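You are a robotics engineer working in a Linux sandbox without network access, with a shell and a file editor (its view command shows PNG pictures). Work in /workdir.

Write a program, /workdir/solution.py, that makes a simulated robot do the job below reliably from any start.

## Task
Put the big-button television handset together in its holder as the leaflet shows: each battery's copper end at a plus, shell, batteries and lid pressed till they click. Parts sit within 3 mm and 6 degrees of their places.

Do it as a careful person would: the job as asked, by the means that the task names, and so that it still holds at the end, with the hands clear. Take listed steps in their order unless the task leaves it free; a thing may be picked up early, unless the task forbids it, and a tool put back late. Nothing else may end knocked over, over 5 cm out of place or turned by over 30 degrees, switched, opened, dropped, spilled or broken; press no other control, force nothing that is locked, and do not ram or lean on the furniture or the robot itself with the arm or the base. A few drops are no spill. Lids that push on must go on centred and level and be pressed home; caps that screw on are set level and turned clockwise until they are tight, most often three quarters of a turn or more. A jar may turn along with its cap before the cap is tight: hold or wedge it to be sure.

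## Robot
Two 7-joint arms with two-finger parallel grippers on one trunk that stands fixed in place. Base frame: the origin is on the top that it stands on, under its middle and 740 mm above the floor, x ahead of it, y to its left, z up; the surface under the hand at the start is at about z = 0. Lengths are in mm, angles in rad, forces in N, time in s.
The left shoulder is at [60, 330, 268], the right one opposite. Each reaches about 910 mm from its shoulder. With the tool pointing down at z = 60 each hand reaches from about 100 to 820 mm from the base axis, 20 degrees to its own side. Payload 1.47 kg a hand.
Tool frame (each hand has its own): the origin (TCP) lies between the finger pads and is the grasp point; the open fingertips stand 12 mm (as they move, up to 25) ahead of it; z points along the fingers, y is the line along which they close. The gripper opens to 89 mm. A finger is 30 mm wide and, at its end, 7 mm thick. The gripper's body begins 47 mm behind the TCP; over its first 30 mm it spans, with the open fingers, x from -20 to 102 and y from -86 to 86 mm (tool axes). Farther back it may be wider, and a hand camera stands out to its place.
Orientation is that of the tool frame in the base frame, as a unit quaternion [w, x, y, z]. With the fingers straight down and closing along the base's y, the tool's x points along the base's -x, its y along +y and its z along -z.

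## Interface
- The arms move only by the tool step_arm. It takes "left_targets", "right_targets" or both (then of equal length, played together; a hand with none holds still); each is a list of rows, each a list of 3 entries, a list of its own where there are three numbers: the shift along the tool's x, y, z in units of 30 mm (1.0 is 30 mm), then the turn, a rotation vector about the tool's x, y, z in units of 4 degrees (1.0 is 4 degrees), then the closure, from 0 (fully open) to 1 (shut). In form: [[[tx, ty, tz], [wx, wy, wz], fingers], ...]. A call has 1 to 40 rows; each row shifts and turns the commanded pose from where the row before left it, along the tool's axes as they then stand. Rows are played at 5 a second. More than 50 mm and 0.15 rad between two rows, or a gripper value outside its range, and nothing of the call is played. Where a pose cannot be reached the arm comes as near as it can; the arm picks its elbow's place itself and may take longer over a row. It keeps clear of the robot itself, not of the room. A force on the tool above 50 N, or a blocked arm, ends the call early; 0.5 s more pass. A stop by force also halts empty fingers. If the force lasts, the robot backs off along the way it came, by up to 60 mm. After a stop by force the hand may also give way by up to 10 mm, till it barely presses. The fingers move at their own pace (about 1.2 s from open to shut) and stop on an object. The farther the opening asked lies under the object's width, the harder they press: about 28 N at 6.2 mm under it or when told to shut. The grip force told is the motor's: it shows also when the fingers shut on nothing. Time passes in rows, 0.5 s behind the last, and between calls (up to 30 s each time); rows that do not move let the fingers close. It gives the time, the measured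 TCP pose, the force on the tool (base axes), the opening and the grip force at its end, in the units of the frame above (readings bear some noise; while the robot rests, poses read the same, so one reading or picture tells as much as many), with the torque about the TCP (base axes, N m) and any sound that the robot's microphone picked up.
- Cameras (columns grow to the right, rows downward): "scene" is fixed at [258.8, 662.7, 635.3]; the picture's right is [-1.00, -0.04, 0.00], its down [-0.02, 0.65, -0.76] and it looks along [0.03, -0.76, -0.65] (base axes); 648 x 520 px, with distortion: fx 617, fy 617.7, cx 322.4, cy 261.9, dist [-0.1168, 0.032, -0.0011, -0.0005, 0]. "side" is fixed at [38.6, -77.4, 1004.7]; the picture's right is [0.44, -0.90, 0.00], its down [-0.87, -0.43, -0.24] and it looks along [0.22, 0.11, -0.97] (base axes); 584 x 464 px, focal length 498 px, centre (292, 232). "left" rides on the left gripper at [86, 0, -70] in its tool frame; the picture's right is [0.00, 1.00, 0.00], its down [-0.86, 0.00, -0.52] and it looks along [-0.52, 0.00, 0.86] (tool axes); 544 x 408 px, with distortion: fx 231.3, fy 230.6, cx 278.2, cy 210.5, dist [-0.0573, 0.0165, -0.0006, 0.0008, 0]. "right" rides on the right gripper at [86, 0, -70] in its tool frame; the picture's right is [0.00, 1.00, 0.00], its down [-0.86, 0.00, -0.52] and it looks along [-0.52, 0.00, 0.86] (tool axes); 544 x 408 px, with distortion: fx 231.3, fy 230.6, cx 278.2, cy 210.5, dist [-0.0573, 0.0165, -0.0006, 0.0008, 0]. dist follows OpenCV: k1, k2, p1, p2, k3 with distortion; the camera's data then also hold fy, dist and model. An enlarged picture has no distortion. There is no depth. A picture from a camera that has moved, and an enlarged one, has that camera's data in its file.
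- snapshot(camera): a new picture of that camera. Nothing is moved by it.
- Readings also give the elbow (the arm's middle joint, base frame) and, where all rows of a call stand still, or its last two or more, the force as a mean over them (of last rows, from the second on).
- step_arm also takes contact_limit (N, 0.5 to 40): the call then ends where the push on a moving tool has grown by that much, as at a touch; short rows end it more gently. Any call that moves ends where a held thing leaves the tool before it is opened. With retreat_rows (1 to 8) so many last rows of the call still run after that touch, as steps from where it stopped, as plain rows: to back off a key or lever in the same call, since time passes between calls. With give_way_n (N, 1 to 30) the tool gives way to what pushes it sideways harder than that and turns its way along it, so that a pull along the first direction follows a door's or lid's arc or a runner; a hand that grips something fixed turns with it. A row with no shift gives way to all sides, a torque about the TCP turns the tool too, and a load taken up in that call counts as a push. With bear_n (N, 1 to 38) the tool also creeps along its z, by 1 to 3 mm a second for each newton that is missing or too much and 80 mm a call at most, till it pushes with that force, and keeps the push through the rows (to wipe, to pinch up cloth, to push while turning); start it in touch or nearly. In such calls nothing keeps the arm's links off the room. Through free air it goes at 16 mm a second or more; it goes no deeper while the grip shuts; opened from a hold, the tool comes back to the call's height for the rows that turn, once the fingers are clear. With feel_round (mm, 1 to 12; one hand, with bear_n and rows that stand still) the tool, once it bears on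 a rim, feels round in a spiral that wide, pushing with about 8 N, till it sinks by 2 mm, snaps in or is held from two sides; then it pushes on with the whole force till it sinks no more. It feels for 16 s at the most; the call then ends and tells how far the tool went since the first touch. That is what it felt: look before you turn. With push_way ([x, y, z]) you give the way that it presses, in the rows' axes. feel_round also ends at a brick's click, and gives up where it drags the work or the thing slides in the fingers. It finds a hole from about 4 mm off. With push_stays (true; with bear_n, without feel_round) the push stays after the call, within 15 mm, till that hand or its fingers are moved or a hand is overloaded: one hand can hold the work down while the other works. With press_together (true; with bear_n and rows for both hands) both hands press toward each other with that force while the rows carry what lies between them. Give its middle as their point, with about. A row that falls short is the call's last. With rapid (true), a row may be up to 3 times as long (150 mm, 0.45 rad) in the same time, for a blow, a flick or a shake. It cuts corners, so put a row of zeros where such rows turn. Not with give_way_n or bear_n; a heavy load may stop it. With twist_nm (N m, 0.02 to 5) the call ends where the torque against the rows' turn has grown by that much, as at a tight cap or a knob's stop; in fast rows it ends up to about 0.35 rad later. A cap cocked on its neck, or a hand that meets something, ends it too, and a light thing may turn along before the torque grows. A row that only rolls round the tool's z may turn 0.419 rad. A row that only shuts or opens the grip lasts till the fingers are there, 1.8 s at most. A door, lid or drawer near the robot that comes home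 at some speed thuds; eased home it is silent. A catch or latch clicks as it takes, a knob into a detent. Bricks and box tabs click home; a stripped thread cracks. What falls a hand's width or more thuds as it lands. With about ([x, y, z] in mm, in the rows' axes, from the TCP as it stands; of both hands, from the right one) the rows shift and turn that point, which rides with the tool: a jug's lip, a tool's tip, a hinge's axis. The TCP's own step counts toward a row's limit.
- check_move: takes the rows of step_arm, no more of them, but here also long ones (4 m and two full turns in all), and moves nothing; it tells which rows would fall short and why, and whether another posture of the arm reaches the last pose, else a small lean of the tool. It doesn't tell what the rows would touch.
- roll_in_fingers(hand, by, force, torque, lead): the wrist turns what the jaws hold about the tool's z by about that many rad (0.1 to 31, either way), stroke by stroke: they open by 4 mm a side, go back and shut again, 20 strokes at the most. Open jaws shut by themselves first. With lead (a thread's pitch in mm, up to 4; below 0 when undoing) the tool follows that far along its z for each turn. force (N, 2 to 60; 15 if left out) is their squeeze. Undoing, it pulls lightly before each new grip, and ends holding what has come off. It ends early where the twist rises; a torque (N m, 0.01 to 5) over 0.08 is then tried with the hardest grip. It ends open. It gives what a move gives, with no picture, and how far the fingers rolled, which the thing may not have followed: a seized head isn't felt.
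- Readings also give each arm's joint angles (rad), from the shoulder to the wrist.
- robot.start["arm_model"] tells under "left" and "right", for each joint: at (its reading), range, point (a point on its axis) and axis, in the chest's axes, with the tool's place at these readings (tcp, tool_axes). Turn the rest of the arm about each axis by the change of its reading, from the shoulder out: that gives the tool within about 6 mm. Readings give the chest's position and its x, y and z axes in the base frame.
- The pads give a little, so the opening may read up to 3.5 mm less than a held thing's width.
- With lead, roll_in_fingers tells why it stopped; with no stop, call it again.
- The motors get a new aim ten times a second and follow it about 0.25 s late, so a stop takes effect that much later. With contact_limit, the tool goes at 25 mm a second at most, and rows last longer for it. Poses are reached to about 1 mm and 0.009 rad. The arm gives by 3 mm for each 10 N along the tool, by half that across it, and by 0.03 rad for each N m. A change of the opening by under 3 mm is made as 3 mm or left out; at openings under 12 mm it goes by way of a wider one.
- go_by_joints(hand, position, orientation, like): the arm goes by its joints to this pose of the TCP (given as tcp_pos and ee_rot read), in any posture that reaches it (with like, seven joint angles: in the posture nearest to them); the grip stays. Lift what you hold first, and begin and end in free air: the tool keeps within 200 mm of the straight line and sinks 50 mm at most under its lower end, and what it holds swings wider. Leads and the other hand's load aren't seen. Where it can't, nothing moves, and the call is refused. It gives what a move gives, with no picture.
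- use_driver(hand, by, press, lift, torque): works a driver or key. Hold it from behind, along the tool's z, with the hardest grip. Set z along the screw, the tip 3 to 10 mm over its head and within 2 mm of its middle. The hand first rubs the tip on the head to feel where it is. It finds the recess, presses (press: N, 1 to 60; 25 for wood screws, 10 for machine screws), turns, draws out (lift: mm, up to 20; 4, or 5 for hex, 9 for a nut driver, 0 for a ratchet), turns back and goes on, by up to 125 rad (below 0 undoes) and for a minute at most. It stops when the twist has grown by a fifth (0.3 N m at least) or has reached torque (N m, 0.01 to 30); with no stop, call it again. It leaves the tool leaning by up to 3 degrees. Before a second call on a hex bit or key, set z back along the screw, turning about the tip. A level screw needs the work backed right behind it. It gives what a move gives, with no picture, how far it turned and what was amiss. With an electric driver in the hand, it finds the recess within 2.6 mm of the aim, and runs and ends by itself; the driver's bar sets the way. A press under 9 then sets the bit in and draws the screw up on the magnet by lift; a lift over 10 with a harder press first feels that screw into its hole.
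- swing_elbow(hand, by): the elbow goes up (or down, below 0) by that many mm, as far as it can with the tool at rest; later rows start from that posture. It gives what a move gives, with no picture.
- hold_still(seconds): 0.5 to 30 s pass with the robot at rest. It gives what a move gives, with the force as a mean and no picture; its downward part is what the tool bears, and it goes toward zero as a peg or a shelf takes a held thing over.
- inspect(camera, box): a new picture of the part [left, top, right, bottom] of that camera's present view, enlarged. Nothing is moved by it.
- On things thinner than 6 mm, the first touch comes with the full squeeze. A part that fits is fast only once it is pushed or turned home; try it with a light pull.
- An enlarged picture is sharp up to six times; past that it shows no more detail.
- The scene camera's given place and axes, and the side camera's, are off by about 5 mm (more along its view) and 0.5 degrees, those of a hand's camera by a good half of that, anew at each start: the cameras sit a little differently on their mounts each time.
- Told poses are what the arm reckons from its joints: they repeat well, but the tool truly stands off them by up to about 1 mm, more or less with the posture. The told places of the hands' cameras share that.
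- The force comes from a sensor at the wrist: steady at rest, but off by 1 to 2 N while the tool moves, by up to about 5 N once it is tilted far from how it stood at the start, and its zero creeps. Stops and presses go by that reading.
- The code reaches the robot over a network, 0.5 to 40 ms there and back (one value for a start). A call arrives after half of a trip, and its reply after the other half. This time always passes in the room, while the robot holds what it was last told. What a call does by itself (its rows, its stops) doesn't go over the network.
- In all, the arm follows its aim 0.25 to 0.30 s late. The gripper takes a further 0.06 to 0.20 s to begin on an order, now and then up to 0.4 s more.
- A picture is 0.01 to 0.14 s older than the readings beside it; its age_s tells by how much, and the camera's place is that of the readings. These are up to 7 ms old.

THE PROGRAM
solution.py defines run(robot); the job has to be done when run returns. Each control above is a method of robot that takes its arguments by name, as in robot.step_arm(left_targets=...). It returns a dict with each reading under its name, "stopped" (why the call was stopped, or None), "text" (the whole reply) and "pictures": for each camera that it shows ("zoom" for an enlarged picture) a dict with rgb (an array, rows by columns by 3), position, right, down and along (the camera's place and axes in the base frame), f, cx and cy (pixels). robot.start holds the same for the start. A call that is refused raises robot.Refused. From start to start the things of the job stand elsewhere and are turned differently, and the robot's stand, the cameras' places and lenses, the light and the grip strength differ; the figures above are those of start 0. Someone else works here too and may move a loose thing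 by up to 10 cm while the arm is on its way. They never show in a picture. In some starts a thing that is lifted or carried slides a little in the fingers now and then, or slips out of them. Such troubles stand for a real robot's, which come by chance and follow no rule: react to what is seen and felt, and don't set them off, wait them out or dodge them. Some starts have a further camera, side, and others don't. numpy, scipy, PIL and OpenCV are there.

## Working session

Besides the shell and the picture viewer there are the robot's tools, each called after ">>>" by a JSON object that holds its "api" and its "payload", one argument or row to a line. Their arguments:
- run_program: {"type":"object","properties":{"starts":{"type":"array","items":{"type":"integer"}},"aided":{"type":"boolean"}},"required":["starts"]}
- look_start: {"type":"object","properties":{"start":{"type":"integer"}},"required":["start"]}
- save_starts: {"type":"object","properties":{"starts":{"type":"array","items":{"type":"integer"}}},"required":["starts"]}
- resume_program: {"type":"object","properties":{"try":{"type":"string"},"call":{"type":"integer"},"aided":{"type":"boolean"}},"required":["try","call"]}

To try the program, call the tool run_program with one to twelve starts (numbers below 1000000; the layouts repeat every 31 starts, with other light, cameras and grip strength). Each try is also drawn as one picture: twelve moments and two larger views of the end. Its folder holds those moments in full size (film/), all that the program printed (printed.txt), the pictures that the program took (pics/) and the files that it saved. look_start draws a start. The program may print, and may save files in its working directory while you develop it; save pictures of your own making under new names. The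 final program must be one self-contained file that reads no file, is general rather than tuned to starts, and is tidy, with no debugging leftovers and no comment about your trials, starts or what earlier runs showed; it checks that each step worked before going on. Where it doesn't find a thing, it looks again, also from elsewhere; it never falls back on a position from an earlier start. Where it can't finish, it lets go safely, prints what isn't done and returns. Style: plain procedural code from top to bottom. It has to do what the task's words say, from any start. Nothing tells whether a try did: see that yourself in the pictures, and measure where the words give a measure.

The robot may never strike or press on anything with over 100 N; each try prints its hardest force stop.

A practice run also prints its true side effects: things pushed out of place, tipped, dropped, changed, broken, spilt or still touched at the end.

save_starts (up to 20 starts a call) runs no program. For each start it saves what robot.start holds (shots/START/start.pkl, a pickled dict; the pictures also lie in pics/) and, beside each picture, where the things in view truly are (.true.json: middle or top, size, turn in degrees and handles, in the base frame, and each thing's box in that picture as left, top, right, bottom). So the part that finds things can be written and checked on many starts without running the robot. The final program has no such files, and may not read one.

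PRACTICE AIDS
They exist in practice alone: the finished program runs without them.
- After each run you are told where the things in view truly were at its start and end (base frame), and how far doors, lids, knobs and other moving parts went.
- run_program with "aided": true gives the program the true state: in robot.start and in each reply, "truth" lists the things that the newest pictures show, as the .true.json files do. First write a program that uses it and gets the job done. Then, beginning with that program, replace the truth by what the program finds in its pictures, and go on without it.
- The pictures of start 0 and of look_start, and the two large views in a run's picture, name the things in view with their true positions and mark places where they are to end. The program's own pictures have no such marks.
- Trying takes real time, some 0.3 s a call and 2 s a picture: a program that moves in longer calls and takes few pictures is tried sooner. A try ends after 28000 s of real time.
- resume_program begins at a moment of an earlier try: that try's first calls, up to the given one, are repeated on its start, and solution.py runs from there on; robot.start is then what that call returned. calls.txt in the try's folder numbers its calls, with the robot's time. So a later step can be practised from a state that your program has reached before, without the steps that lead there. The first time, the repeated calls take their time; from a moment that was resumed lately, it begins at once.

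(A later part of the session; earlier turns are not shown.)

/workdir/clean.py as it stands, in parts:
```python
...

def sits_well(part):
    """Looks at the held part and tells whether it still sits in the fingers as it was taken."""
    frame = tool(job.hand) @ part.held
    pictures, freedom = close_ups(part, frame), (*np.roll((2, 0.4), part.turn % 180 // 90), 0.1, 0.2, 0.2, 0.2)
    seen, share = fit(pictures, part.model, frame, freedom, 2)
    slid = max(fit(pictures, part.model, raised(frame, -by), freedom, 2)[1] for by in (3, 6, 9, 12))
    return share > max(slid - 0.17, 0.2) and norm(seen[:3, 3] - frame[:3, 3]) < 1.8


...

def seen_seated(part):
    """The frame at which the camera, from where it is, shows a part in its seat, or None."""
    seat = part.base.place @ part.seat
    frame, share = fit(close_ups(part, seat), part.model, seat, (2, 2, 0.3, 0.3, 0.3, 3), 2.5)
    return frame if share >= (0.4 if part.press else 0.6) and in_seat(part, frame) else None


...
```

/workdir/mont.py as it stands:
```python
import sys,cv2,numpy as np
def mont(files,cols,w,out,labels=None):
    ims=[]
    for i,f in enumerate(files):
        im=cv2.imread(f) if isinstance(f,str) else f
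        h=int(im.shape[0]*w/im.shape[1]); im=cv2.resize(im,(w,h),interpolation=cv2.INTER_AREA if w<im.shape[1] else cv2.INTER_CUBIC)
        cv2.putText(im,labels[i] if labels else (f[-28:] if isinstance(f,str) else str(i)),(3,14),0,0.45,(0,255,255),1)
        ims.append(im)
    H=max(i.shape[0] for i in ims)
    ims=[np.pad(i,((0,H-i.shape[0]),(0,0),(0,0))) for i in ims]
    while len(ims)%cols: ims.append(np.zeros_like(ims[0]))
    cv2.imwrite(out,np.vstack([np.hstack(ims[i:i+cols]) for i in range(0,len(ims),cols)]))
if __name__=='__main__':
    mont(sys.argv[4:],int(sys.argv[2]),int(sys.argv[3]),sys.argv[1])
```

>>> {"api": "run_program", "payload": {
  "starts": [184,185,186,187,188,189,190,191,192,193,194,195],
  "aided": false
}}

```text
start 184: the program ran to its end; ended at 396 s after 324 calls; force stops 0; side effects: none; picture: runs/080_start184/film.png
truly, at the start (base frame, mm): round button middle [430.0, 124.0, 8.0], turned -33.0 degrees; rocker button middle [287.0, 82.0, 8.0], turned -76.0 degrees; rocker button middle [477.0, 178.0, 8.0], turned 1.0 degrees; big round button middle [189.0, 12.0, 8.0], turned -100.0 degrees; square button middle [407.0, 192.0, 8.0], turned 162.0 degrees; square button middle [220.0, 64.0, 8.0], turned 163.0 degrees; square button middle [270.0, 156.0, 8.0], turned 133.0 degrees; square button middle [352.0, 147.0, 8.0], turned 32.0 degrees; circuit board middle [447.0, -15.0, 17.0], turned -92.0 degrees; handset back shell middle [171.0, -130.0, 10.0], turned -77.0 degrees; copper-ended battery middle [340.0, -240.0, 13.0], turned 169.0 degrees; copper-ended battery middle [233.0, -306.0, 5.0], turned 169.0 degrees; battery lid middle [438.0, -202.0, 18.0], turned -88.0 degrees; battery rest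 middle [388.0, -204.0, 9.0], turned -88.0 degrees; router middle [574.0, -338.0, 80.0], turned -90.0 degrees; video plug middle [408.0, -353.0, 6.0], turned -90.0 degrees
truly, at the end (base frame, mm): round button middle [367.0, -112.0, 19.0], turned -91.0 degrees; rocker button middle [368.0, -79.0, 19.0], turned -90.0 degrees; rocker button middle [343.0, -79.0, 19.0], turned -89.0 degrees; big round button middle [356.0, -41.0, 19.0], turned -92.0 degrees; square button middle [368.0, -9.0, 19.0], turned 179.0 degrees; square button middle [343.0, -9.0, 19.0], turned 179.0 degrees; square button middle [368.0, 19.0, 19.0], turned 90.0 degrees; square button middle [343.0, 19.0, 19.0], turned -2.0 degrees; circuit board middle [355.0, -39.0, 32.0], turned -90.0 degrees; handset back shell middle [355.0, -39.0, 33.0], turned -90.0 degrees; copper-ended battery middle [348.0, 10.0, 37.0], turned -90.0 degrees; copper-ended battery middle [362.0, 10.0, 37.0], turned 90.0 degrees; battery lid middle [355.0, 10.0, 43.0], turned -90.0 degrees; network plug middle [410.0, -523.0, 7.0], turned -90.0 degrees; video lead middle [294.0, -405.0, 3.0]
The handset is put together.

start 185: the program ran to its end; ended at 508 s after 370 calls; force stops 0; side effects: none; picture: runs/080_start185/film.png
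truly, at the start (base frame, mm): round button middle [456.0, 78.0, 8.0], turned 9.0 degrees; rocker button middle [255.0, 152.0, 8.0], turned -155.0 degrees; rocker button middle [378.0, 152.0, 8.0], turned -112.0 degrees; big round button middle [312.0, 124.0, 8.0], turned -54.0 degrees; square button middle [450.0, 238.0, 8.0], turned 173.0 degrees; square button middle [124.0, -71.0, 8.0], turned 96.0 degrees; square button middle [248.0, 201.0, 8.0], turned 2.0 degrees; square button middle [260.0, 32.0, 8.0], turned -10.0 degrees; circuit board middle [462.0, -48.0, 17.0], turned -89.0 degrees; handset back shell middle [211.0, -97.0, 10.0], turned 89.0 degrees; copper-ended battery middle [138.0, -138.0, 5.0], turned -155.0 degrees; copper-ended battery middle [389.0, -286.0, 10.0], turned 120.0 degrees; battery lid middle [452.0, -222.0, 18.0], turned -79.0 degrees; handset front shell middle [355.0, -40.0, 24.0], turned -90.0 degrees; handset leaflet middle [617.0, -40.0, 133.0], turned -92.0 degrees; battery rest middle [403.0, -231.0, 9.0], turned -79.0 degrees
truly, at the end (base frame, mm): round button middle [366.0, -112.0, 19.0], turned 0.0 degrees; rocker button middle [342.0, -79.0, 19.0], turned 89.0 degrees; rocker button middle [367.0, -79.0, 19.0], turned -90.0 degrees; big round button middle [355.0, -41.0, 19.0], turned -90.0 degrees; square button middle [367.0, -10.0, 19.0], turned -180.0 degrees; square button middle [343.0, -9.0, 19.0], turned 90.0 degrees; square button middle [367.0, 19.0, 19.0], turned 0.0 degrees; square button middle [342.0, 19.0, 19.0], turned 0.0 degrees; circuit board middle [355.0, -40.0, 32.0], turned -90.0 degrees; handset back shell middle [355.0, -39.0, 33.0], turned -90.0 degrees; copper-ended battery middle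 [348.0, 10.0, 37.0], turned -90.0 degrees; copper-ended battery middle [362.0, 10.0, 37.0], turned 90.0 degrees; battery lid middle [355.0, 10.0, 43.0], turned -90.0 degrees; network plug middle [410.0, -523.0, 7.0], turned -90.0 degrees; video lead middle [294.0, -405.0, 3.0]
The handset is put together.

start 186: the program ran to its end; ended at 365 s after 296 calls; force stops 0; side effects: none; picture: runs/080_start186/film.png
truly, at the start (base frame, mm): round button middle [478.0, 65.0, 8.0], turned 172.0 degrees; rocker button middle [356.0, 202.0, 8.0], turned -58.0 degrees; rocker button middle [412.0, 118.0, 8.0], turned 179.0 degrees; big round button middle [332.0, 151.0, 8.0], turned -110.0 degrees; square button middle [454.0, 213.0, 8.0], turned 127.0 degrees; square button middle [253.0, 35.0, 8.0], turned 92.0 degrees; square button middle [239.0, 149.0, 8.0], turned -70.0 degrees; square button middle [251.0, 0.0, 8.0], turned -167.0 degrees; circuit board middle [461.0, -56.0, 17.0], turned -89.0 degrees; handset back shell middle [168.0, -37.0, 10.0], turned -109.0 degrees; copper-ended battery middle [199.0, -187.0, 5.0], turned -44.0 degrees; copper-ended battery middle [237.0, -294.0, 5.0], turned 53.0 degrees; battery lid middle [411.0, -214.0, 18.0], turned -91.0 degrees; handset leaflet middle [614.0, 5.0, 133.0], turned -94.0 degrees; handset front shell middle [355.0, -40.0, 24.0], turned -90.0 degrees; battery rest middle [361.0, -213.0, 9.0], turned -91.0 degrees
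truly, at the end (base frame, mm): round button middle [366.0, -113.0, 19.0], turned 171.0 degrees; rocker button middle [368.0, -80.0, 19.0], turned -90.0 degrees; rocker button middle [343.0, -80.0, 19.0], turned 90.0 degrees; big round button middle [355.0, -42.0, 19.0], turned -90.0 degrees; square button middle [368.0, -10.0, 19.0], turned 90.0 degrees; square button middle [343.0, -10.0, 19.0], turned 90.0 degrees; square button middle [368.0, 18.0, 19.0], turned -90.0 degrees; square button middle [343.0, 18.0, 19.0], turned -180.0 degrees; circuit board middle [356.0, -40.0, 32.0], turned -90.0 degrees; handset back shell middle [356.0, -40.0, 33.0], turned -90.0 degrees; copper-ended battery middle [348.0, 9.0, 37.0], turned -91.0 degrees; copper-ended battery middle [363.0, 9.0, 37.0], turned 89.0 degrees; battery lid middle [356.0, 9.0, 43.0], turned -90.0 degrees; network plug middle [410.0, -523.0, 7.0], turned -90.0 degrees; video lead middle [294.0, -405.0, 3.0]
The handset is put together.

start 187: the program ran to its end; ended at 508 s after 362 calls; force stops 0; side effects: none; picture: runs/080_start187/film.png
truly, at the start (base frame, mm): round button middle [410.0, 248.0, 8.0], turned -117.0 degrees; rocker button middle [245.0, 257.0, 8.0], turned -148.0 degrees; rocker button middle [300.0, 310.0, 8.0], turned 121.0 degrees; big round button middle [244.0, 161.0, 8.0], turned -111.0 degrees; square button middle [464.0, 381.0, 8.0], turned 116.0 degrees; square button middle [359.0, 202.0, 8.0], turned -145.0 degrees; square button middle [472.0, 194.0, 8.0], turned 67.0 degrees; square button middle [423.0, 163.0, 8.0], turned -39.0 degrees; circuit board middle [452.0, 35.0, 17.0], turned -90.0 degrees; handset back shell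 middle [127.0, 144.0, 10.0], turned -77.0 degrees; copper-ended battery middle [311.0, -144.0, 13.0], turned -106.0 degrees; copper-ended battery middle [266.0, -57.0, 5.0], turned 157.0 degrees; battery lid middle [416.0, -174.0, 18.0], turned -106.0 degrees; handset leaflet middle [610.0, 55.0, 133.0], turned -90.0 degrees; router middle [574.0, -238.0, 80.0], turned -90.0 degrees; handset front shell middle [355.0, 60.0, 24.0], turned -90.0 degrees
truly, at the end (base frame, mm): round button middle [366.0, -12.0, 19.0], turned -88.0 degrees; rocker button middle [342.0, 21.0, 19.0], turned 90.0 degrees; rocker button middle [367.0, 21.0, 19.0], turned 90.0 degrees; big round button middle [355.0, 59.0, 19.0], turned -90.0 degrees; square button middle [367.0, 91.0, 19.0], turned 91.0 degrees; square button middle [342.0, 91.0, 19.0], turned -179.0 degrees; square button middle [367.0, 119.0, 19.0], turned 91.0 degrees; square button middle [342.0, 119.0, 19.0], turned -90.0 degrees; circuit board middle [354.0, 61.0, 32.0], turned -90.0 degrees; handset back shell middle [355.0, 61.0, 33.0], turned -90.0 degrees; copper-ended battery middle [347.0, 110.0, 37.0], turned -90.0 degrees; battery lid middle [355.0, 110.0, 43.0], turned -90.0 degrees
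The handset is put together.

start 188: the program ran to its end; ended at 480 s after 353 calls; force stops 0; side effects: none; picture: runs/080_start188/film.png
truly, at the start (base frame, mm): round button middle [454.0, 145.0, 8.0], turned 14.0 degrees; rocker button middle [191.0, 158.0, 8.0], turned -78.0 degrees; rocker button middle [410.0, 200.0, 8.0], turned -99.0 degrees; big round button middle [249.0, 50.0, 8.0], turned -96.0 degrees; square button middle [333.0, 224.0, 8.0], turned 122.0 degrees; square button middle [171.0, 61.0, 8.0], turned -119.0 degrees; square button middle [320.0, 161.0, 8.0], turned 109.0 degrees; square button middle [487.0, 105.0, 8.0], turned -105.0 degrees; circuit board middle [474.0, -20.0, 17.0], turned -86.0 degrees; handset back shell middle [183.0, -101.0, 10.0], turned 105.0 degrees; copper-ended battery middle [337.0, -322.0, 5.0], turned -55.0 degrees; copper-ended battery middle [363.0, -216.0, 13.0], turned -100.0 degrees; battery lid middle [427.0, -228.0, 18.0], turned -100.0 degrees; battery rest middle [378.0, -219.0, 9.0], turned -100.0 degrees; router middle [574.0, -338.0, 80.0], turned -90.0 degrees; handset leaflet middle [620.0, -30.0, 133.0], turned -89.0 degrees
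truly, at the end (base frame, mm): round button middle [366.0, -112.0, 19.0], turned 0.0 degrees; rocker button middle [368.0, -79.0, 19.0], turned -90.0 degrees; rocker button middle [343.0, -79.0, 19.0], turned -90.0 degrees; big round button middle [356.0, -41.0, 19.0], turned -89.0 degrees; square button middle [368.0, -9.0, 19.0], turned 90.0 degrees; square button middle [343.0, -9.0, 19.0], turned -180.0 degrees; square button middle [368.0, 19.0, 19.0], turned 90.0 degrees; square button middle [343.0, 18.0, 19.0], turned -90.0 degrees; circuit board middle [355.0, -39.0, 32.0], turned -90.0 degrees; handset back shell middle [355.0, -39.0, 33.0], turned -90.0 degrees; copper-ended battery middle [362.0, 10.0, 37.0], turned 90.0 degrees; copper-ended battery middle [348.0, 10.0, 37.0], turned -90.0 degrees; battery lid middle [355.0, 10.0, 43.0], turned -90.0 degrees; network plug middle [410.0, -523.0, 7.0], turned -90.0 degrees; video lead middle [294.0, -405.0, 3.0]
The handset is put together.

start 189: the program ran to its end; ended at 354 s after 296 calls; force stops 0; side effects: none; picture: runs/080_start189/film.png
truly, at the start (base frame, mm): round button middle [453.0, 143.0, 8.0], turned -138.0 degrees; rocker button middle [200.0, 164.0, 8.0], turned 74.0 degrees; rocker button middle [272.0, 175.0, 8.0], turned -100.0 degrees; big round button middle [316.0, 148.0, 8.0], turned -75.0 degrees; square button middle [443.0, 186.0, 8.0], turned -13.0 degrees; square button middle [221.0, 81.0, 8.0], turned 86.0 degrees; square button middle [375.0, 238.0, 8.0], turned -139.0 degrees; square button middle [273.0, 118.0, 8.0], turned -111.0 degrees; circuit board middle [469.0, -42.0, 17.0], turned -89.0 degrees; handset back shell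 middle [152.0, -64.0, 10.0], turned -110.0 degrees; copper-ended battery middle [281.0, -273.0, 12.0], turned 105.0 degrees; copper-ended battery middle [376.0, -307.0, 5.0], turned 151.0 degrees; battery lid middle [390.0, -206.0, 18.0], turned -78.0 degrees; handset front shell middle [355.0, -40.0, 24.0], turned -90.0 degrees; battery rest middle [341.0, -216.0, 9.0], turned -78.0 degrees; handset leaflet middle [618.0, 5.0, 133.0], turned -93.0 degrees
truly, at the end (base frame, mm): round button middle [367.0, -112.0, 19.0], turned -178.0 degrees; rocker button middle [368.0, -79.0, 19.0], turned 90.0 degrees; rocker button middle [343.0, -79.0, 19.0], turned -90.0 degrees; big round button middle [355.0, -41.0, 19.0], turned -91.0 degrees; square button middle [368.0, -9.0, 19.0], turned 0.0 degrees; square button middle [343.0, -9.0, 19.0], turned 90.0 degrees; square button middle [368.0, 19.0, 19.0], turned 180.0 degrees; square button middle [343.0, 19.0, 19.0], turned -90.0 degrees; circuit board middle [356.0, -39.0, 32.0], turned -90.0 degrees; handset back shell middle [355.0, -39.0, 33.0], turned -90.0 degrees; copper-ended battery middle [348.0, 10.0, 37.0], turned -90.0 degrees; copper-ended battery middle [363.0, 10.0, 37.0], turned 90.0 degrees; battery lid middle [355.0, 10.0, 44.0], turned -90.0 degrees; network plug middle [410.0, -523.0, 7.0], turned -90.0 degrees; video lead middle [293.0, -405.0, 3.0]
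The handset is put together.

start 190: the program ran to its end; ended at 669 s after 479 calls; force stops 0; side effects: none; picture: runs/080_start190/film.png
truly, at the start (base frame, mm): round button middle [493.0, 177.0, 8.0], turned 77.0 degrees; rocker button middle [109.0, 140.0, 8.0], turned 158.0 degrees; rocker button middle [421.0, 149.0, 8.0], turned 25.0 degrees; big round button middle [324.0, 117.0, 8.0], turned -79.0 degrees; square button middle [462.0, 251.0, 8.0], turned -61.0 degrees; square button middle [274.0, 179.0, 8.0], turned -23.0 degrees; square button middle [234.0, 176.0, 8.0], turned -28.0 degrees; square button middle [389.0, 88.0, 8.0], turned 91.0 degrees; circuit board middle [461.0, -25.0, 17.0], turned -84.0 degrees; handset back shell middle [205.0, 10.0, 10.0], turned -132.0 degrees; copper-ended battery middle [332.0, -276.0, 11.0], turned -94.0 degrees; copper-ended battery middle [440.0, -292.0, 5.0], turned 174.0 degrees; battery lid middle [464.0, -227.0, 18.0], turned -89.0 degrees; handset leaflet middle [628.0, -3.0, 133.0], turned -89.0 degrees; ribbed rest middle [461.0, -25.0, 6.0], turned -84.0 degrees; handset front shell middle [355.0, -40.0, 24.0], turned -90.0 degrees
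truly, at the end (base frame, mm): round button middle [367.0, -112.0, 19.0], turned 85.0 degrees; rocker button middle [368.0, -79.0, 19.0], turned 90.0 degrees; rocker button middle [343.0, -79.0, 19.0], turned -90.0 degrees; big round button middle [356.0, -41.0, 19.0], turned -87.0 degrees; square button middle [368.0, -9.0, 19.0], turned -89.0 degrees; square button middle [343.0, -9.0, 19.0], turned 0.0 degrees; square button middle [368.0, 19.0, 19.0], turned 1.0 degrees; square button middle [343.0, 19.0, 19.0], turned -180.0 degrees; circuit board middle [356.0, -39.0, 32.0], turned -90.0 degrees; handset back shell middle [356.0, -39.0, 33.0], turned -90.0 degrees; copper-ended battery middle [348.0, 10.0, 37.0], turned -90.0 degrees; copper-ended battery middle [363.0, 10.0, 37.0], turned 89.0 degrees; battery lid middle [356.0, 10.0, 44.0], turned -90.0 degrees; network plug middle [410.0, -523.0, 7.0], turned -90.0 degrees; video lead middle [294.0, -405.0, 3.0]
The handset is put together.

start 191: the program ran to its end; ended at 433 s after 326 calls; force stops 0; side effects: none; picture: runs/080_start191/film.png
truly, at the start (base frame, mm): round button middle [469.0, 128.0, 8.0], turned 22.0 degrees; rocker button middle [301.0, 256.0, 8.0], turned -100.0 degrees; rocker button middle [412.0, 170.0, 8.0], turned -113.0 degrees; big round button middle [326.0, 132.0, 8.0], turned -78.0 degrees; square button middle [525.0, 174.0, 8.0], turned 92.0 degrees; square button middle [281.0, 123.0, 8.0], turned 178.0 degrees; square button middle [368.0, 245.0, 8.0], turned 16.0 degrees; square button middle [402.0, 120.0, 8.0], turned 109.0 degrees; circuit board middle [458.0, -19.0, 17.0], turned -91.0 degrees; handset back shell middle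 [158.0, 20.0, 10.0], turned 82.0 degrees; copper-ended battery middle [230.0, -254.0, 13.0], turned -88.0 degrees; copper-ended battery middle [297.0, -264.0, 13.0], turned -82.0 degrees; battery lid middle [361.0, -256.0, 18.0], turned -82.0 degrees; handset front shell middle [355.0, -40.0, 24.0], turned -90.0 degrees; handset leaflet middle [609.0, -66.0, 133.0], turned -88.0 degrees; battery rest middle [312.0, -262.0, 9.0], turned -82.0 degrees
truly, at the end (base frame, mm): round button middle [366.0, -113.0, 19.0], turned 1.0 degrees; rocker button middle [368.0, -80.0, 19.0], turned -90.0 degrees; rocker button middle [343.0, -80.0, 19.0], turned -90.0 degrees; big round button middle [355.0, -42.0, 19.0], turned -90.0 degrees; square button middle [368.0, -10.0, 19.0], turned 90.0 degrees; square button middle [342.0, -10.0, 19.0], turned -180.0 degrees; square button middle [368.0, 18.0, 19.0], turned 0.0 degrees; square button middle [343.0, 18.0, 19.0], turned 90.0 degrees; circuit board middle [355.0, -40.0, 32.0], turned -90.0 degrees; handset back shell middle [355.0, -40.0, 33.0], turned -90.0 degrees; copper-ended battery middle [348.0, 9.0, 37.0], turned -90.0 degrees; copper-ended battery middle [362.0, 9.0, 37.0], turned 90.0 degrees; battery lid middle [355.0, 9.0, 43.0], turned -90.0 degrees; network plug middle [410.0, -523.0, 7.0], turned -90.0 degrees; video lead middle [294.0, -405.0, 3.0]
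The handset is put together.

start 192: the program ran to its end; ended at 448 s after 349 calls; force stops 0; side effects: none; picture: runs/080_start192/film.png
truly, at the start (base frame, mm): round button middle [471.0, 88.0, 8.0], turned -99.0 degrees; rocker button middle [324.0, 180.0, 8.0], turned 44.0 degrees; rocker button middle [401.0, 234.0, 8.0], turned 13.0 degrees; big round button middle [336.0, 124.0, 8.0], turned 126.0 degrees; square button middle [472.0, 178.0, 8.0], turned 139.0 degrees; square button middle [211.0, 110.0, 8.0], turned -126.0 degrees; square button middle [303.0, 269.0, 8.0], turned -101.0 degrees; square button middle [413.0, 175.0, 8.0], turned -33.0 degrees; circuit board middle [471.0, -51.0, 17.0], turned -91.0 degrees; handset back shell middle [205.0, -32.0, 10.0], turned 73.0 degrees; copper-ended battery middle [243.0, -230.0, 5.0], turned 18.0 degrees; copper-ended battery middle [310.0, -265.0, 13.0], turned -73.0 degrees; battery lid middle [371.0, -246.0, 18.0], turned -73.0 degrees; router middle [574.0, -338.0, 80.0], turned -90.0 degrees; handset leaflet middle [620.0, -45.0, 133.0], turned -92.0 degrees; ribbed rest middle [471.0, -51.0, 6.0], turned -91.0 degrees
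truly, at the end (base frame, mm): round button middle [367.0, -112.0, 19.0], turned -99.0 degrees; rocker button middle [368.0, -79.0, 19.0], turned 90.0 degrees; rocker button middle [343.0, -79.0, 19.0], turned -90.0 degrees; big round button middle [356.0, -41.0, 19.0], turned 89.0 degrees; square button middle [368.0, -9.0, 19.0], turned 90.0 degrees; square button middle [343.0, -9.0, 19.0], turned 180.0 degrees; square button middle [368.0, 19.0, 19.0], turned -90.0 degrees; square button middle [343.0, 19.0, 19.0], turned 1.0 degrees; circuit board middle [356.0, -39.0, 32.0], turned -90.0 degrees; handset back shell middle [356.0, -39.0, 33.0], turned -90.0 degrees; copper-ended battery middle [348.0, 10.0, 37.0], turned -89.0 degrees; copper-ended battery middle [363.0, 10.0, 37.0], turned 90.0 degrees; battery lid middle [355.0, 10.0, 44.0], turned -90.0 degrees; network plug middle [410.0, -523.0, 7.0], turned -90.0 degrees; video lead middle [294.0, -405.0, 3.0]
The handset is put together.

start 193: the program ran to its end; ended at 353 s after 295 calls; force stops 0; side effects: none; picture: runs/080_start193/film.png
truly, at the start (base frame, mm): round button middle [397.0, 164.0, 8.0], turned 164.0 degrees; rocker button middle [241.0, 182.0, 8.0], turned -87.0 degrees; rocker button middle [465.0, 161.0, 8.0], turned -121.0 degrees; big round button middle [301.0, 102.0, 8.0], turned -75.0 degrees; square button middle [346.0, 282.0, 8.0], turned 91.0 degrees; square button middle [286.0, 185.0, 8.0], turned -68.0 degrees; square button middle [230.0, 98.0, 8.0], turned -93.0 degrees; square button middle [277.0, 20.0, 8.0], turned -106.0 degrees; circuit board middle [438.0, -3.0, 17.0], turned -91.0 degrees; handset back shell middle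 [150.0, -63.0, 10.0], turned -62.0 degrees; copper-ended battery middle [273.0, -112.0, 5.0], turned 12.0 degrees; copper-ended battery middle [296.0, -315.0, 10.0], turned 81.0 degrees; battery lid middle [359.0, -279.0, 18.0], turned -103.0 degrees; handset front shell middle [355.0, -40.0, 24.0], turned -90.0 degrees; handset leaflet middle [609.0, -64.0, 133.0], turned -89.0 degrees; battery rest middle [310.0, -268.0, 9.0], turned -103.0 degrees
truly, at the end (base frame, mm): round button middle [367.0, -112.0, 19.0], turned -179.0 degrees; rocker button middle [368.0, -79.0, 19.0], turned -90.0 degrees; rocker button middle [343.0, -79.0, 19.0], turned -90.0 degrees; big round button middle [355.0, -41.0, 19.0], turned -90.0 degrees; square button middle [368.0, -9.0, 19.0], turned 90.0 degrees; square button middle [343.0, -9.0, 19.0], turned -89.0 degrees; square button middle [368.0, 19.0, 19.0], turned -91.0 degrees; square button middle [343.0, 19.0, 19.0], turned -90.0 degrees; circuit board middle [355.0, -39.0, 32.0], turned -90.0 degrees; handset back shell middle [355.0, -39.0, 33.0], turned -90.0 degrees; copper-ended battery middle [348.0, 10.0, 37.0], turned -90.0 degrees; copper-ended battery middle [363.0, 10.0, 37.0], turned 90.0 degrees; battery lid middle [355.0, 10.0, 43.0], turned -90.0 degrees; network plug middle [410.0, -523.0, 7.0], turned -90.0 degrees; video lead middle [294.0, -405.0, 3.0]
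The handset is put together.

start 194: the program ran to its end; ended at 396 s after 312 calls; force stops 0; side effects: none; picture: runs/080_start194/film.png
truly, at the start (base frame, mm): round button middle [477.0, 231.0, 8.0], turned -91.0 degrees; rocker button middle [221.0, 202.0, 8.0], turned -123.0 degrees; rocker button middle [265.0, 279.0, 8.0], turned -64.0 degrees; big round button middle [242.0, 142.0, 8.0], turned -58.0 degrees; square button middle [426.0, 262.0, 8.0], turned -82.0 degrees; square button middle [283.0, 66.0, 8.0], turned -39.0 degrees; square button middle [397.0, 219.0, 8.0], turned -52.0 degrees; square button middle [318.0, 229.0, 8.0], turned 37.0 degrees; circuit board middle [445.0, 47.0, 17.0], turned -91.0 degrees; handset back shell middle [139.0, 91.0, 10.0], turned -93.0 degrees; copper-ended battery middle [257.0, -49.0, 5.0], turned 151.0 degrees; copper-ended battery middle [364.0, -165.0, 13.0], turned -83.0 degrees; battery lid middle [428.0, -157.0, 18.0], turned -83.0 degrees; handset front shell middle [355.0, 60.0, 24.0], turned -90.0 degrees; ribbed rest middle [445.0, 47.0, 6.0], turned -91.0 degrees; battery rest middle [378.0, -163.0, 9.0], turned -83.0 degrees
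truly, at the end (base frame, mm): round button middle [367.0, -13.0, 19.0], turned -90.0 degrees; rocker button middle [343.0, 19.0, 19.0], turned -89.0 degrees; rocker button middle [368.0, 20.0, 19.0], turned -90.0 degrees; big round button middle [355.0, 57.0, 19.0], turned -90.0 degrees; square button middle [368.0, 90.0, 19.0], turned -90.0 degrees; square button middle [343.0, 90.0, 19.0], turned 0.0 degrees; square button middle [368.0, 117.0, 19.0], turned -89.0 degrees; square button middle [343.0, 118.0, 19.0], turned 0.0 degrees; circuit board middle [356.0, 60.0, 32.0], turned -90.0 degrees; handset back shell middle [356.0, 60.0, 33.0], turned -90.0 degrees; copper-ended battery middle [363.0, 109.0, 37.0], turned 90.0 degrees; copper-ended battery middle [349.0, 109.0, 37.0], turned -90.0 degrees; battery lid middle [356.0, 109.0, 43.0], turned -90.0 degrees
The handset is put together.

start 195: the program ran to its end; ended at 431 s after 319 calls; force stops 0; side effects: none; picture: runs/080_start195/film.png
truly, at the start (base frame, mm): round button middle [406.0, 141.0, 8.0], turned -125.0 degrees; rocker button middle [227.0, 164.0, 8.0], turned 42.0 degrees; rocker button middle [277.0, 129.0, 8.0], turned -32.0 degrees; big round button middle [452.0, 65.0, 8.0], turned -114.0 degrees; square button middle [440.0, 210.0, 8.0], turned 95.0 degrees; square button middle [252.0, 74.0, 8.0], turned -79.0 degrees; square button middle [385.0, 101.0, 8.0], turned -82.0 degrees; square button middle [344.0, 114.0, 8.0], turned 160.0 degrees; circuit board middle [449.0, -94.0, 17.0], turned -84.0 degrees; handset back shell middle [176.0, -35.0, 10.0], turned -24.0 degrees; copper-ended battery middle [168.0, -246.0, 5.0], turned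 -105.0 degrees; copper-ended battery middle [294.0, -228.0, 13.0], turned -90.0 degrees; battery lid middle [360.0, -216.0, 18.0], turned -97.0 degrees; router middle [574.0, -338.0, 80.0], turned -90.0 degrees; handset leaflet middle [616.0, -65.0, 133.0], turned -89.0 degrees; ribbed rest middle [449.0, -94.0, 6.0], turned -84.0 degrees
truly, at the end (base frame, mm): round button middle [367.0, -112.0, 19.0], turned 180.0 degrees; rocker button middle [343.0, -79.0, 19.0], turned 90.0 degrees; rocker button middle [369.0, -79.0, 19.0], turned -90.0 degrees; big round button middle [356.0, -41.0, 19.0], turned -91.0 degrees; square button middle [368.0, -9.0, 19.0], turned 90.0 degrees; square button middle [343.0, -9.0, 19.0], turned -90.0 degrees; square button middle [368.0, 19.0, 19.0], turned -90.0 degrees; square button middle [343.0, 19.0, 19.0], turned 180.0 degrees; circuit board middle [355.0, -39.0, 32.0], turned -90.0 degrees; handset back shell middle [356.0, -39.0, 33.0], turned -90.0 degrees; copper-ended battery middle [363.0, 10.0, 37.0], turned 90.0 degrees; copper-ended battery middle [349.0, 10.0, 37.0], turned -90.0 degrees; battery lid middle [356.0, 10.0, 43.0], turned -90.0 degrees; network plug middle [410.0, -523.0, 7.0], turned -90.0 degrees; video lead middle [294.0, -405.0, 3.0]
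The handset is put together.
```

```bash
cd /workdir && for f in runs/06[346]_start*/log.txt runs/079_start*/log.txt; do echo -n "${f:5:12} "; awk '/==== plan round/{p=1} p&&/ROUND/{match($0,/fit#[0-9]+ [a-z_*]+ ROUND [0-9.]+/); a=substr($0,RSTART,RLENGTH); match($0,/ y[-0-9.]+/); printf "%s%s | ",a,substr($0,RSTART,RLENGTH)} p&&/set_opening\/holding/{match($0,/ o [0-9.]+/); printf "%s | ",substr($0,RSTART,RLENGTH)} /==== plan orange/{p=0}' $f | sed 's/ ROUND//g; s/seen_seated/ss/g; s/sits_well/sw/g'; echo; done | cut -c1-220; ls shots | tr '\n' ' '
```

```text
063_start141 fit#44 locate 0.96 y-113.24 |  o 7.5 | fit#45 sw 0.84 y-89.84 | fit#48 ss 0.91 y-89.97 | 
063_start142 fit#57 locate 0.87 y144.49 |  o 7.7 | fit#58 sw 0.48 y89.91 |  o 7.7 |  o 7.7 | fit#59 locate 0.86 y144.65 |  o 7.7 | fit#60 sw 0.63 y90.14 | fit#63 ss 0.91 y90.63 | 
063_start143 fit#49 locate 0.89 y-52.58 |  o 7.6 | fit#50 sw 0.54 y-90.05 | fit#53 ss 0.88 y-90.17 | 
063_start144 fit#62 locate 0.94 y-72.97 |  o 8.1 | fit#63 sw 0.65 y-90.23 | fit#66 ss 0.87 y-90.58 | 
063_start145 fit#58 locate 0.88 y169.64 |  o 7.6 | fit#59 sw 0.71 y179.97 | fit#62 ss 0.88 y177.98 | 
063_start146 fit#46 locate 0.89 y-113.69 |  o 8.0 | fit#47 sw 0.56 y-179.89 | fit#50 ss 0.94 y-179.53 | 
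063_start147 fit#46 locate 0.89 y-146.63 |  o 7.6 | fit#47 sw 0.51 y-179.76 | fit#50 ss 0.90 y179.36 | 
063_start148 fit#53 locate 0.96 y162.84 |  o 8.1 | fit#54 sw 0.71 y-179.83 | fit#57 ss 0.86 y-179.63 | 
063_start149 fit#57 locate 0.89 y156.74 |  o 7.5 | fit#58 sw 0.68 y179.59 | fit#61 ss 0.90 y179.89 | 
063_start151 fit#51 locate 0.89 y-114.71 |  o 7.7 | fit#52 sw 0.78 y-90.29 | fit#55 ss 0.89 y-91.59 | 
063_start152 fit#57 locate 0.92 y89.48 |  o 7.5 | fit#58 sw 0.61 y90.05 | fit#61 ss 0.92 y90.28 | 
063_start153 fit#58 locate 0.89 y146.93 |  o 8.0 | fit#59 sw 0.60 y90.08 | fit#62 ss 0.88 y90.51 | 
064_start154 fit#55 locate 0.90 y-81.38 |  o 7.9 | fit#56 sw 0.47 y-90.00 | fit#59 ss 0.91 y-91.26 | 
064_start155 fit#57 locate 0.93 y-98.88 |  o 8.1 | fit#58 sw 0.61 y-90.42 | fit#61 ss 0.90 y-90.01 | 
064_start156 fit#53 locate 0.92 y-117.10 |  o 8.0 | fit#54 sw 0.62 y-90.03 | fit#57 ss 0.92 y-90.49 | 
064_start157 fit#53 locate 0.83 y-165.27 |  o 7.5 | fit#54 sw 0.50 y179.83 | fit#57 ss 0.92 y179.66 | 
064_start158 fit#55 locate 0.08 y128.42 | fit#56 identify* 0.87 y107.70 | fit#57 identify* 0.97 y105.69 | fit#58 locate 0.83 y107.30 |  o 7.7 | fit#59 sw 0.79 y90.24 | fit#62 ss 0.90 y89.80 | 
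064_start159 fit#67 locate 0.94 y-103.07 |  o 7.9 | fit#68 sw 0.50 y-90.08 | fit#71 ss 0.91 y-89.62 | 
064_start160 fit#56 locate 0.90 y-157.92 |  o 7.8 | fit#57 sw 0.70 y-179.84 | fit#60 ss 0.87 y179.55 | 
064_start161 fit#59 locate 0.90 y170.18 |  o 7.6 | fit#60 sw 0.66 y179.88 | fit#63 ss 0.88 y-179.85 | 
066_start168 fit#55 locate 0.88 y-93.59 | fit#56 locate 0.90 y-95.06 |  o 7.8 |  o 7.8 |  o 7.8 | fit#57 locate 0.89 y-95.28 |  o 8.1 | fit#58 sw 0.54 y-89.96 | fit#61 ss 0.88 y-89.71 | 
066_start172 fit#46 locate 0.91 y157.20 |  o 7.6 | fit#47 sw 0.80 y-179.90 | fit#50 ss 0.89 y-178.44 | 
079_start174 fit#58 locate 0.86 y-52.50 |  o 7.6 | fit#59 sw 0.56 y-89.98 | fit#62 ss 0.89 y-88.97 | 
079_start175 fit#55 locate 0.90 y-73.10 |  o 7.9 | fit#56 sw 0.65 y-89.79 | fit#59 ss 0.89 y-91.37 | 
079_start176 fit#67 locate 0.92 y-100.93 |  o 8.0 | fit#68 sw 0.45 y-90.15 | fit#71 ss 0.85 y-87.75 | 
079_start177 fit#44 locate 0.92 y-113.43 |  o 8.1 | fit#45 sw 0.53 y-179.98 | fit#48 ss 0.96 y-179.84 | 
079_start178 fit#47 locate 0.87 y-146.65 |  o 8.0 | fit#48 sw 0.57 y-179.68 | fit#51 ss 0.92 y179.05 | 
079_start179 fit#51 locate 0.91 y-107.11 |  o 7.6 | fit#52 sw 0.54 y-89.72 | fit#55 ss 0.91 y-89.03 | 
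079_start180 fit#57 locate 0.87 y-112.57 |  o 7.5 | fit#58 sw 0.69 y-90.17 | fit#61 ss 0.88 y-89.62 | 
079_start181 fit#61 locate 0.95 y-141.62 |  o 7.9 | fit#62 sw 0.51 y-179.71 | fit#65 ss 0.95 y-179.52 | 
079_start182 fit#53 locate 0.86 y-24.72 |  o 8.1 | fit#54 sw 0.77 y-0.15 | fit#57 ss 0.89 y1.39 | 
079_start183 fit#56 locate 0.91 y179.57 |  o 7.5 | fit#57 sw 0.82 y179.90 | fit#60 ss 0.91 y178.22 | 
0 1 10 11 12 13 14 15 16 17 18 19 2 20 21 22 23 24 25 26 27 28 29 3 30 4 5 6 7 8 9 
```

```bash
cd /workdir && cat > seq.py <<'E'
import sys
for r in sys.argv[1:]:
    L=[l.split() for l in open(f'runs/{r}/calls.txt')]
    t=0;out=[]
    for l in L:
        n=int(l[0]);tt=float(l[1]);nm={'step_arm':'s','inspect':'I','snapshot':'P','check_move':'c','swing_elbow':'E','go_by_joints':'J'}.get(l[3],l[3])
        out.append((f'[{n}]' if nm=='c' else '')+nm+(f'{tt-t:.1f}' if nm in 'sEJ' else ''));t=tt
    print(r,' '.join(out));print()
E
python seq.py 080_start186 080_start192; cat > solution.py <<'E'
def run(robot):
    robot.hold_still(seconds=0.5)
E
```

```text
080_start186 I E1.3 s3.8 s2.0 P I I I s2.8 I I s4.0 I I s2.7 I I s4.0 E1.5 s3.8 I I s2.8 I I E1.1 s3.8 I I E1.2 s2.4 I I [34]c E1.1 s3.2 P I I I I I I I I I I I I I I [52]c s3.1 I s3.4 s1.4 E1.4 s3.2 I I s1.7 s1.2 s1.3 s1.0 I [66]c s2.3 I s3.5 s1.2 s3.7 I I s1.7 s0.9 s1.0 s1.4 s1.0 I [80]c s3.8 P I I I I [87]c s1.6 P I I I [93]c s1.9 I s3.2 s1.4 s3.8 I I s1.7 s1.2 s1.4 s1.6 I [106]c s2.0 I s3.3 s1.4 s3.1 I I s1.7 s1.2 s1.3 s1.0 I [119]c s2.8 I s3.3 s1.3 s3.6 I I s1.7 s0.9 s1.4 s1.0 I [132]c s1.6 I s3.2 s1.4 s2.4 I I s1.7 s1.6 s2.2 s1.0 s1.1 s1.4 s1.0 I [148]c s1.8 I s3.5 s1.4 s3.0 I I s1.7 s1.0 s1.4 s1.0 I [161]c s1.6 I s3.3 s1.4 s2.1 I I s1.7 s1.5 s1.4 s1.0 I [174]c s3.8 I I I I I I I I [184]c s3.6 I I s1.8 I I s3.6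 s1.2 s2.3 I I s2.3 s1.0 s1.4 s1.0 I I [202]c s1.0 I I s2.0 I I s3.2 s1.9 s3.2 I I s2.4 s1.6 s7.6 s1.0 s1.4 s1.0 I I s2.0 s1.2 s3.4 s2.2 s2.1 s1.4 [228]c s3.7 I I s9.5 s8.6 s0.9 E1.8 [236]c s3.4 I E0.9 s2.2 I s3.6 s1.1 E1.2 s3.8 I s1.5 s1.0 s1.3 s1.0 I s1.5 s0.9 s3.6 s2.2 s1.4 [257]c s1.0 I s2.4 I s3.5 s1.2 E1.0 s4.4 I s1.4 s1.2 s1.4 s1.0 I s1.4 s1.0 s3.6 s2.2 s1.3 [277]c s1.0 I s2.0 I s3.4 s2.0 s3.4 I s2.1 s1.2 s1.4 s1.0 I s1.8 s1.0 s3.4 s2.2 s1.3 s6.8

080_start192 I I I E1.4 s3.5 s2.1 P I I I s2.8 I I s4.0 I I s2.6 I I s4.6 E1.6 s3.7 I I E1.3 s2.5 I I E1.6 s3.8 I I s2.6 I I [36]c E0.9 s3.1 P I I I I I I I I I I I [51]c s2.3 I s3.4 s1.4 E0.9 s2.7 I I s1.6 s1.2 s1.3 s0.9 I [65]c s2.1 I s3.2 s1.4 E0.9 s3.6 I I s1.6 s1.0 s1.3 s0.9 I [79]c s3.7 P I I I I I [87]c s2.5 I s3.2 s1.4 s4.1 I I s1.6 s1.2 s1.3 s0.9 I [100]c s1.9 I s3.3 s1.3 s3.5 I I s1.6 s1.5 s1.3 s0.9 I [113]c s3.7 P I I [118]c s1.5 P I I I [124]c s2.5 I s3.2 s1.4 s3.1 I I s1.6 s1.2 s1.3 s1.5 I [137]c s2.3 I s3.5 s1.1 s2.9 I I s1.7 s1.5 s3.8 s1.0 s0.9 s1.3 s1.8 I [153]c s2.1 I s3.4 s1.4 s3.5 I I s1.8 s1.5 s1.0 s0.9 s1.1 s1.3 s1.0 I [169]c s1.9 I s3.4 s1.1 s3.0 I I s1.6 s1.6 s7.1 s0.9 s0.9 s1.4 s0.9 I [185]c s3.7 I I I I I I I I [195]c s3.5 I I s1.7 I I s3.5 s1.1 s2.4 I I s2.1 s1.2 s1.3 s0.9 I I [213]c s1.0 I I s5.4 I I s3.2 s1.8 s3.1 J1.2 E0.8 s5.2 I I s2.8 s0.9 s1.4 s0.9 I I s1.8 s1.1 s3.4 s2.1 s2.1 s1.4 [240]c s3.7 I I [244]c s3.6 I s3.8 I s3.1 s1.3 [251]c E1.2 s1.9 P I [256]c E0.9 s2.1 I E4.7 [261]c E0.8 s2.6 s3.6 s1.4 [266]c s1.5 P I [270]c E0.8 s2.2 I E4.8 [275]c E0.8 s2.8 s4.3 s1.3 s1.3 s2.7 s0.7 s2.6 s1.2 s1.3 [286]c s4.4 I s3.7 I s3.3 s1.2 s4.3 I s1.4 s0.9 s1.3 s1.0 I s1.3 s1.0 s3.7 s2.1 s1.4 [305]c s0.9 I s5.2 I [310]c s7.4 I s5.2 I s3.3 s1.6 s5.6 I s1.4 s0.9 s1.3 s1.0 I s1.7 s3.2 s3.5 s2.1 s1.4 [329]c s0.9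 I s2.2 I s3.4 s1.9 s3.5 I s1.9 s1.6 s1.8 s1.4 s0.9 I s1.8 s0.9 s3.5 s2.1 s1.3 s8.3
```

>>> {"api": "resume_program", "payload": {
  "try": "080_start186",
  "call": 183
}}

```text
start 186: the program ran to its end; ended at 190 s after 1 calls; force stops 0; side effects: none; picture: runs/081_start186/film.png
truly, at the start (base frame, mm): round button middle [478.0, 65.0, 8.0], turned 172.0 degrees; rocker button middle [356.0, 202.0, 8.0], turned -58.0 degrees; rocker button middle [412.0, 118.0, 8.0], turned 179.0 degrees; big round button middle [332.0, 151.0, 8.0], turned -110.0 degrees; square button middle [454.0, 213.0, 8.0], turned 127.0 degrees; square button middle [253.0, 35.0, 8.0], turned 92.0 degrees; square button middle [239.0, 149.0, 8.0], turned -70.0 degrees; square button middle [251.0, 0.0, 8.0], turned -167.0 degrees; circuit board middle [461.0, -56.0, 17.0], turned -89.0 degrees; handset back shell middle [168.0, -37.0, 10.0], turned -109.0 degrees; copper-ended battery middle [199.0, -187.0, 5.0], turned -44.0 degrees; copper-ended battery middle [237.0, -294.0, 5.0], turned 53.0 degrees; battery lid middle [411.0, -214.0, 18.0], turned -91.0 degrees; handset leaflet middle [614.0, 5.0, 133.0], turned -94.0 degrees; handset front shell middle [355.0, -40.0, 24.0], turned -90.0 degrees; battery rest middle [361.0, -213.0, 9.0], turned -91.0 degrees
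truly, at the end (base frame, mm): round button middle [367.0, -112.0, 19.0], turned 179.0 degrees; rocker button middle [368.0, -79.0, 19.0], turned -90.0 degrees; rocker button middle [343.0, -79.0, 19.0], turned 90.0 degrees; big round button middle [355.0, -42.0, 19.0], turned -91.0 degrees; square button middle [368.0, -9.0, 19.0], turned 90.0 degrees; square button middle [343.0, -10.0, 19.0], turned 89.0 degrees; square button middle [368.0, 19.0, 19.0], turned -90.0 degrees; square button middle [342.0, 18.0, 19.0], turned -178.0 degrees; circuit board middle [461.0, -56.0, 17.0], turned -89.0 degrees; handset back shell middle [168.0, -37.0, 10.0], turned -109.0 degrees; copper-ended battery middle [199.0, -187.0, 5.0], turned -44.0 degrees; copper-ended battery middle [237.0, -294.0, 5.0], turned 53.0 degrees; battery lid middle [411.0, -214.0, 18.0], turned -91.0 degrees; handset front shell middle [355.0, -39.0, 24.0], turned -90.0 degrees; battery rest middle [361.0, -213.0, 9.0], turned -91.0 degrees; handset leaflet middle [614.0, 5.0, 133.0], turned -94.0 degrees
```

>>> {"api": "resume_program", "payload": {
  "try": "080_start186",
  "call": 222
}}

```text
start 186: the program ran to its end; ended at 237 s after 1 calls; force stops 0; side effects: none; picture: runs/082_start186/film.png
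truly, at the start (base frame, mm): round button middle [478.0, 65.0, 8.0], turned 172.0 degrees; rocker button middle [356.0, 202.0, 8.0], turned -58.0 degrees; rocker button middle [412.0, 118.0, 8.0], turned 179.0 degrees; big round button middle [332.0, 151.0, 8.0], turned -110.0 degrees; square button middle [454.0, 213.0, 8.0], turned 127.0 degrees; square button middle [253.0, 35.0, 8.0], turned 92.0 degrees; square button middle [239.0, 149.0, 8.0], turned -70.0 degrees; square button middle [251.0, 0.0, 8.0], turned -167.0 degrees; circuit board middle [461.0, -56.0, 17.0], turned -89.0 degrees; handset back shell middle [168.0, -37.0, 10.0], turned -109.0 degrees; copper-ended battery middle [199.0, -187.0, 5.0], turned -44.0 degrees; copper-ended battery middle [237.0, -294.0, 5.0], turned 53.0 degrees; battery lid middle [411.0, -214.0, 18.0], turned -91.0 degrees; handset leaflet middle [614.0, 5.0, 133.0], turned -94.0 degrees; handset front shell middle [355.0, -40.0, 24.0], turned -90.0 degrees; battery rest middle [361.0, -213.0, 9.0], turned -91.0 degrees
truly, at the end (base frame, mm): round button middle [366.0, -113.0, 19.0], turned 172.0 degrees; rocker button middle [368.0, -80.0, 19.0], turned -90.0 degrees; rocker button middle [343.0, -80.0, 19.0], turned 90.0 degrees; big round button middle [355.0, -42.0, 19.0], turned -90.0 degrees; square button middle [368.0, -10.0, 19.0], turned 90.0 degrees; square button middle [343.0, -10.0, 19.0], turned 90.0 degrees; square button middle [368.0, 18.0, 19.0], turned -90.0 degrees; square button middle [343.0, 18.0, 19.0], turned -180.0 degrees; circuit board middle [356.0, -40.0, 32.0], turned -90.0 degrees; handset back shell middle [356.0, -41.0, 34.0], turned -90.0 degrees; copper-ended battery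 middle [199.0, -187.0, 5.0], turned -44.0 degrees; copper-ended battery middle [237.0, -294.0, 5.0], turned 53.0 degrees; battery lid middle [411.0, -214.0, 18.0], turned -91.0 degrees; handset front shell middle [356.0, -40.0, 24.0], turned -90.0 degrees; ribbed rest middle [461.0, -56.0, 6.0], turned -89.0 degrees; battery rest middle [361.0, -213.0, 9.0], turned -91.0 degrees
```

```bash
cd /workdir && python seq.py 080_start187 | grep -o '\[3[0-9][0-9]\].*'
```

```text
[300]c s3.8 I I [304]c s3.6 I s4.0 I s3.3 s1.2 s4.6 I s1.5 s1.2 s1.3 s1.0 I s1.4 s1.0 s3.6 s2.2 s1.3 [323]c s3.2 I s6.0 I s3.5 s1.8 s6.4 I s1.5 s1.0 s1.4 s0.9 I s1.8 s3.2 s3.5 s2.1 s1.4 [342]c s1.0 I s2.4 I s3.5 s1.4 s4.0 I s1.9 s1.2 s1.4 s1.0 I s1.8 s1.0 s3.4 s2.2 s1.4 s8.6 s1.2
```

>>> {"api": "resume_program", "payload": {
  "try": "080_start187",
  "call": 346
}}

```text
start 187: the program ran to its end; ended at 475 s after 1 calls; force stops 0; side effects: none; picture: runs/083_start187/film.png
truly, at the start (base frame, mm): round button middle [410.0, 248.0, 8.0], turned -117.0 degrees; rocker button middle [245.0, 257.0, 8.0], turned -148.0 degrees; rocker button middle [300.0, 310.0, 8.0], turned 121.0 degrees; big round button middle [244.0, 161.0, 8.0], turned -111.0 degrees; square button middle [464.0, 381.0, 8.0], turned 116.0 degrees; square button middle [359.0, 202.0, 8.0], turned -145.0 degrees; square button middle [472.0, 194.0, 8.0], turned 67.0 degrees; square button middle [423.0, 163.0, 8.0], turned -39.0 degrees; circuit board middle [452.0, 35.0, 17.0], turned -90.0 degrees; handset back shell middle [127.0, 144.0, 10.0], turned -77.0 degrees; copper-ended battery middle [311.0, -144.0, 13.0], turned -106.0 degrees; copper-ended battery middle [266.0, -57.0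, 5.0], turned 157.0 degrees; battery lid middle [416.0, -174.0, 18.0], turned -106.0 degrees; handset leaflet middle [610.0, 55.0, 133.0], turned -90.0 degrees; router middle [574.0, -238.0, 80.0], turned -90.0 degrees; handset front shell middle [355.0, 60.0, 24.0], turned -90.0 degrees
truly, at the end (base frame, mm): round button middle [366.0, -12.0, 19.0], turned -88.0 degrees; rocker button middle [342.0, 21.0, 19.0], turned 90.0 degrees; rocker button middle [367.0, 21.0, 19.0], turned 90.0 degrees; big round button middle [355.0, 59.0, 19.0], turned -90.0 degrees; square button middle [367.0, 91.0, 19.0], turned 91.0 degrees; square button middle [342.0, 91.0, 19.0], turned -179.0 degrees; square button middle [367.0, 119.0, 19.0], turned 91.0 degrees; square button middle [342.0, 119.0, 19.0], turned -90.0 degrees; circuit board middle [354.0, 61.0, 32.0], turned -90.0 degrees; handset back shell middle [354.0, 61.0, 33.0], turned -90.0 degrees; copper-ended battery middle [347.0, 110.0, 37.0], turned -90.0 degrees; battery lid middle [416.0, -174.0, 18.0], turned -106.0 degrees; battery rest middle [368.0, -160.0, 9.0], turned -106.0 degrees; video plug middle [407.0, -253.0, 6.0], turned -90.0 degrees; router middle [574.0, -238.0, 80.0], turned -90.0 degrees; video lead middle [293.0, -305.0, 3.0]
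```

```bash
cd /workdir && ls runs/080_start187/pics | grep png | tail -9; rm -f v/a.png; python - <<'E'
import glob
from mont import mont
f=sorted(glob.glob('runs/080_start187/pics/*.png'))[-6:]
mont(f,3,420,'v/a.png',[x[-12:-4] for x in f])
E
```

```text
357_zoom.png
365_zoom.png
367_zoom.png
372_zoom.png
377_zoom.png
386_zoom.png
388_zoom.png
392_zoom.png
397_zoom.png
```

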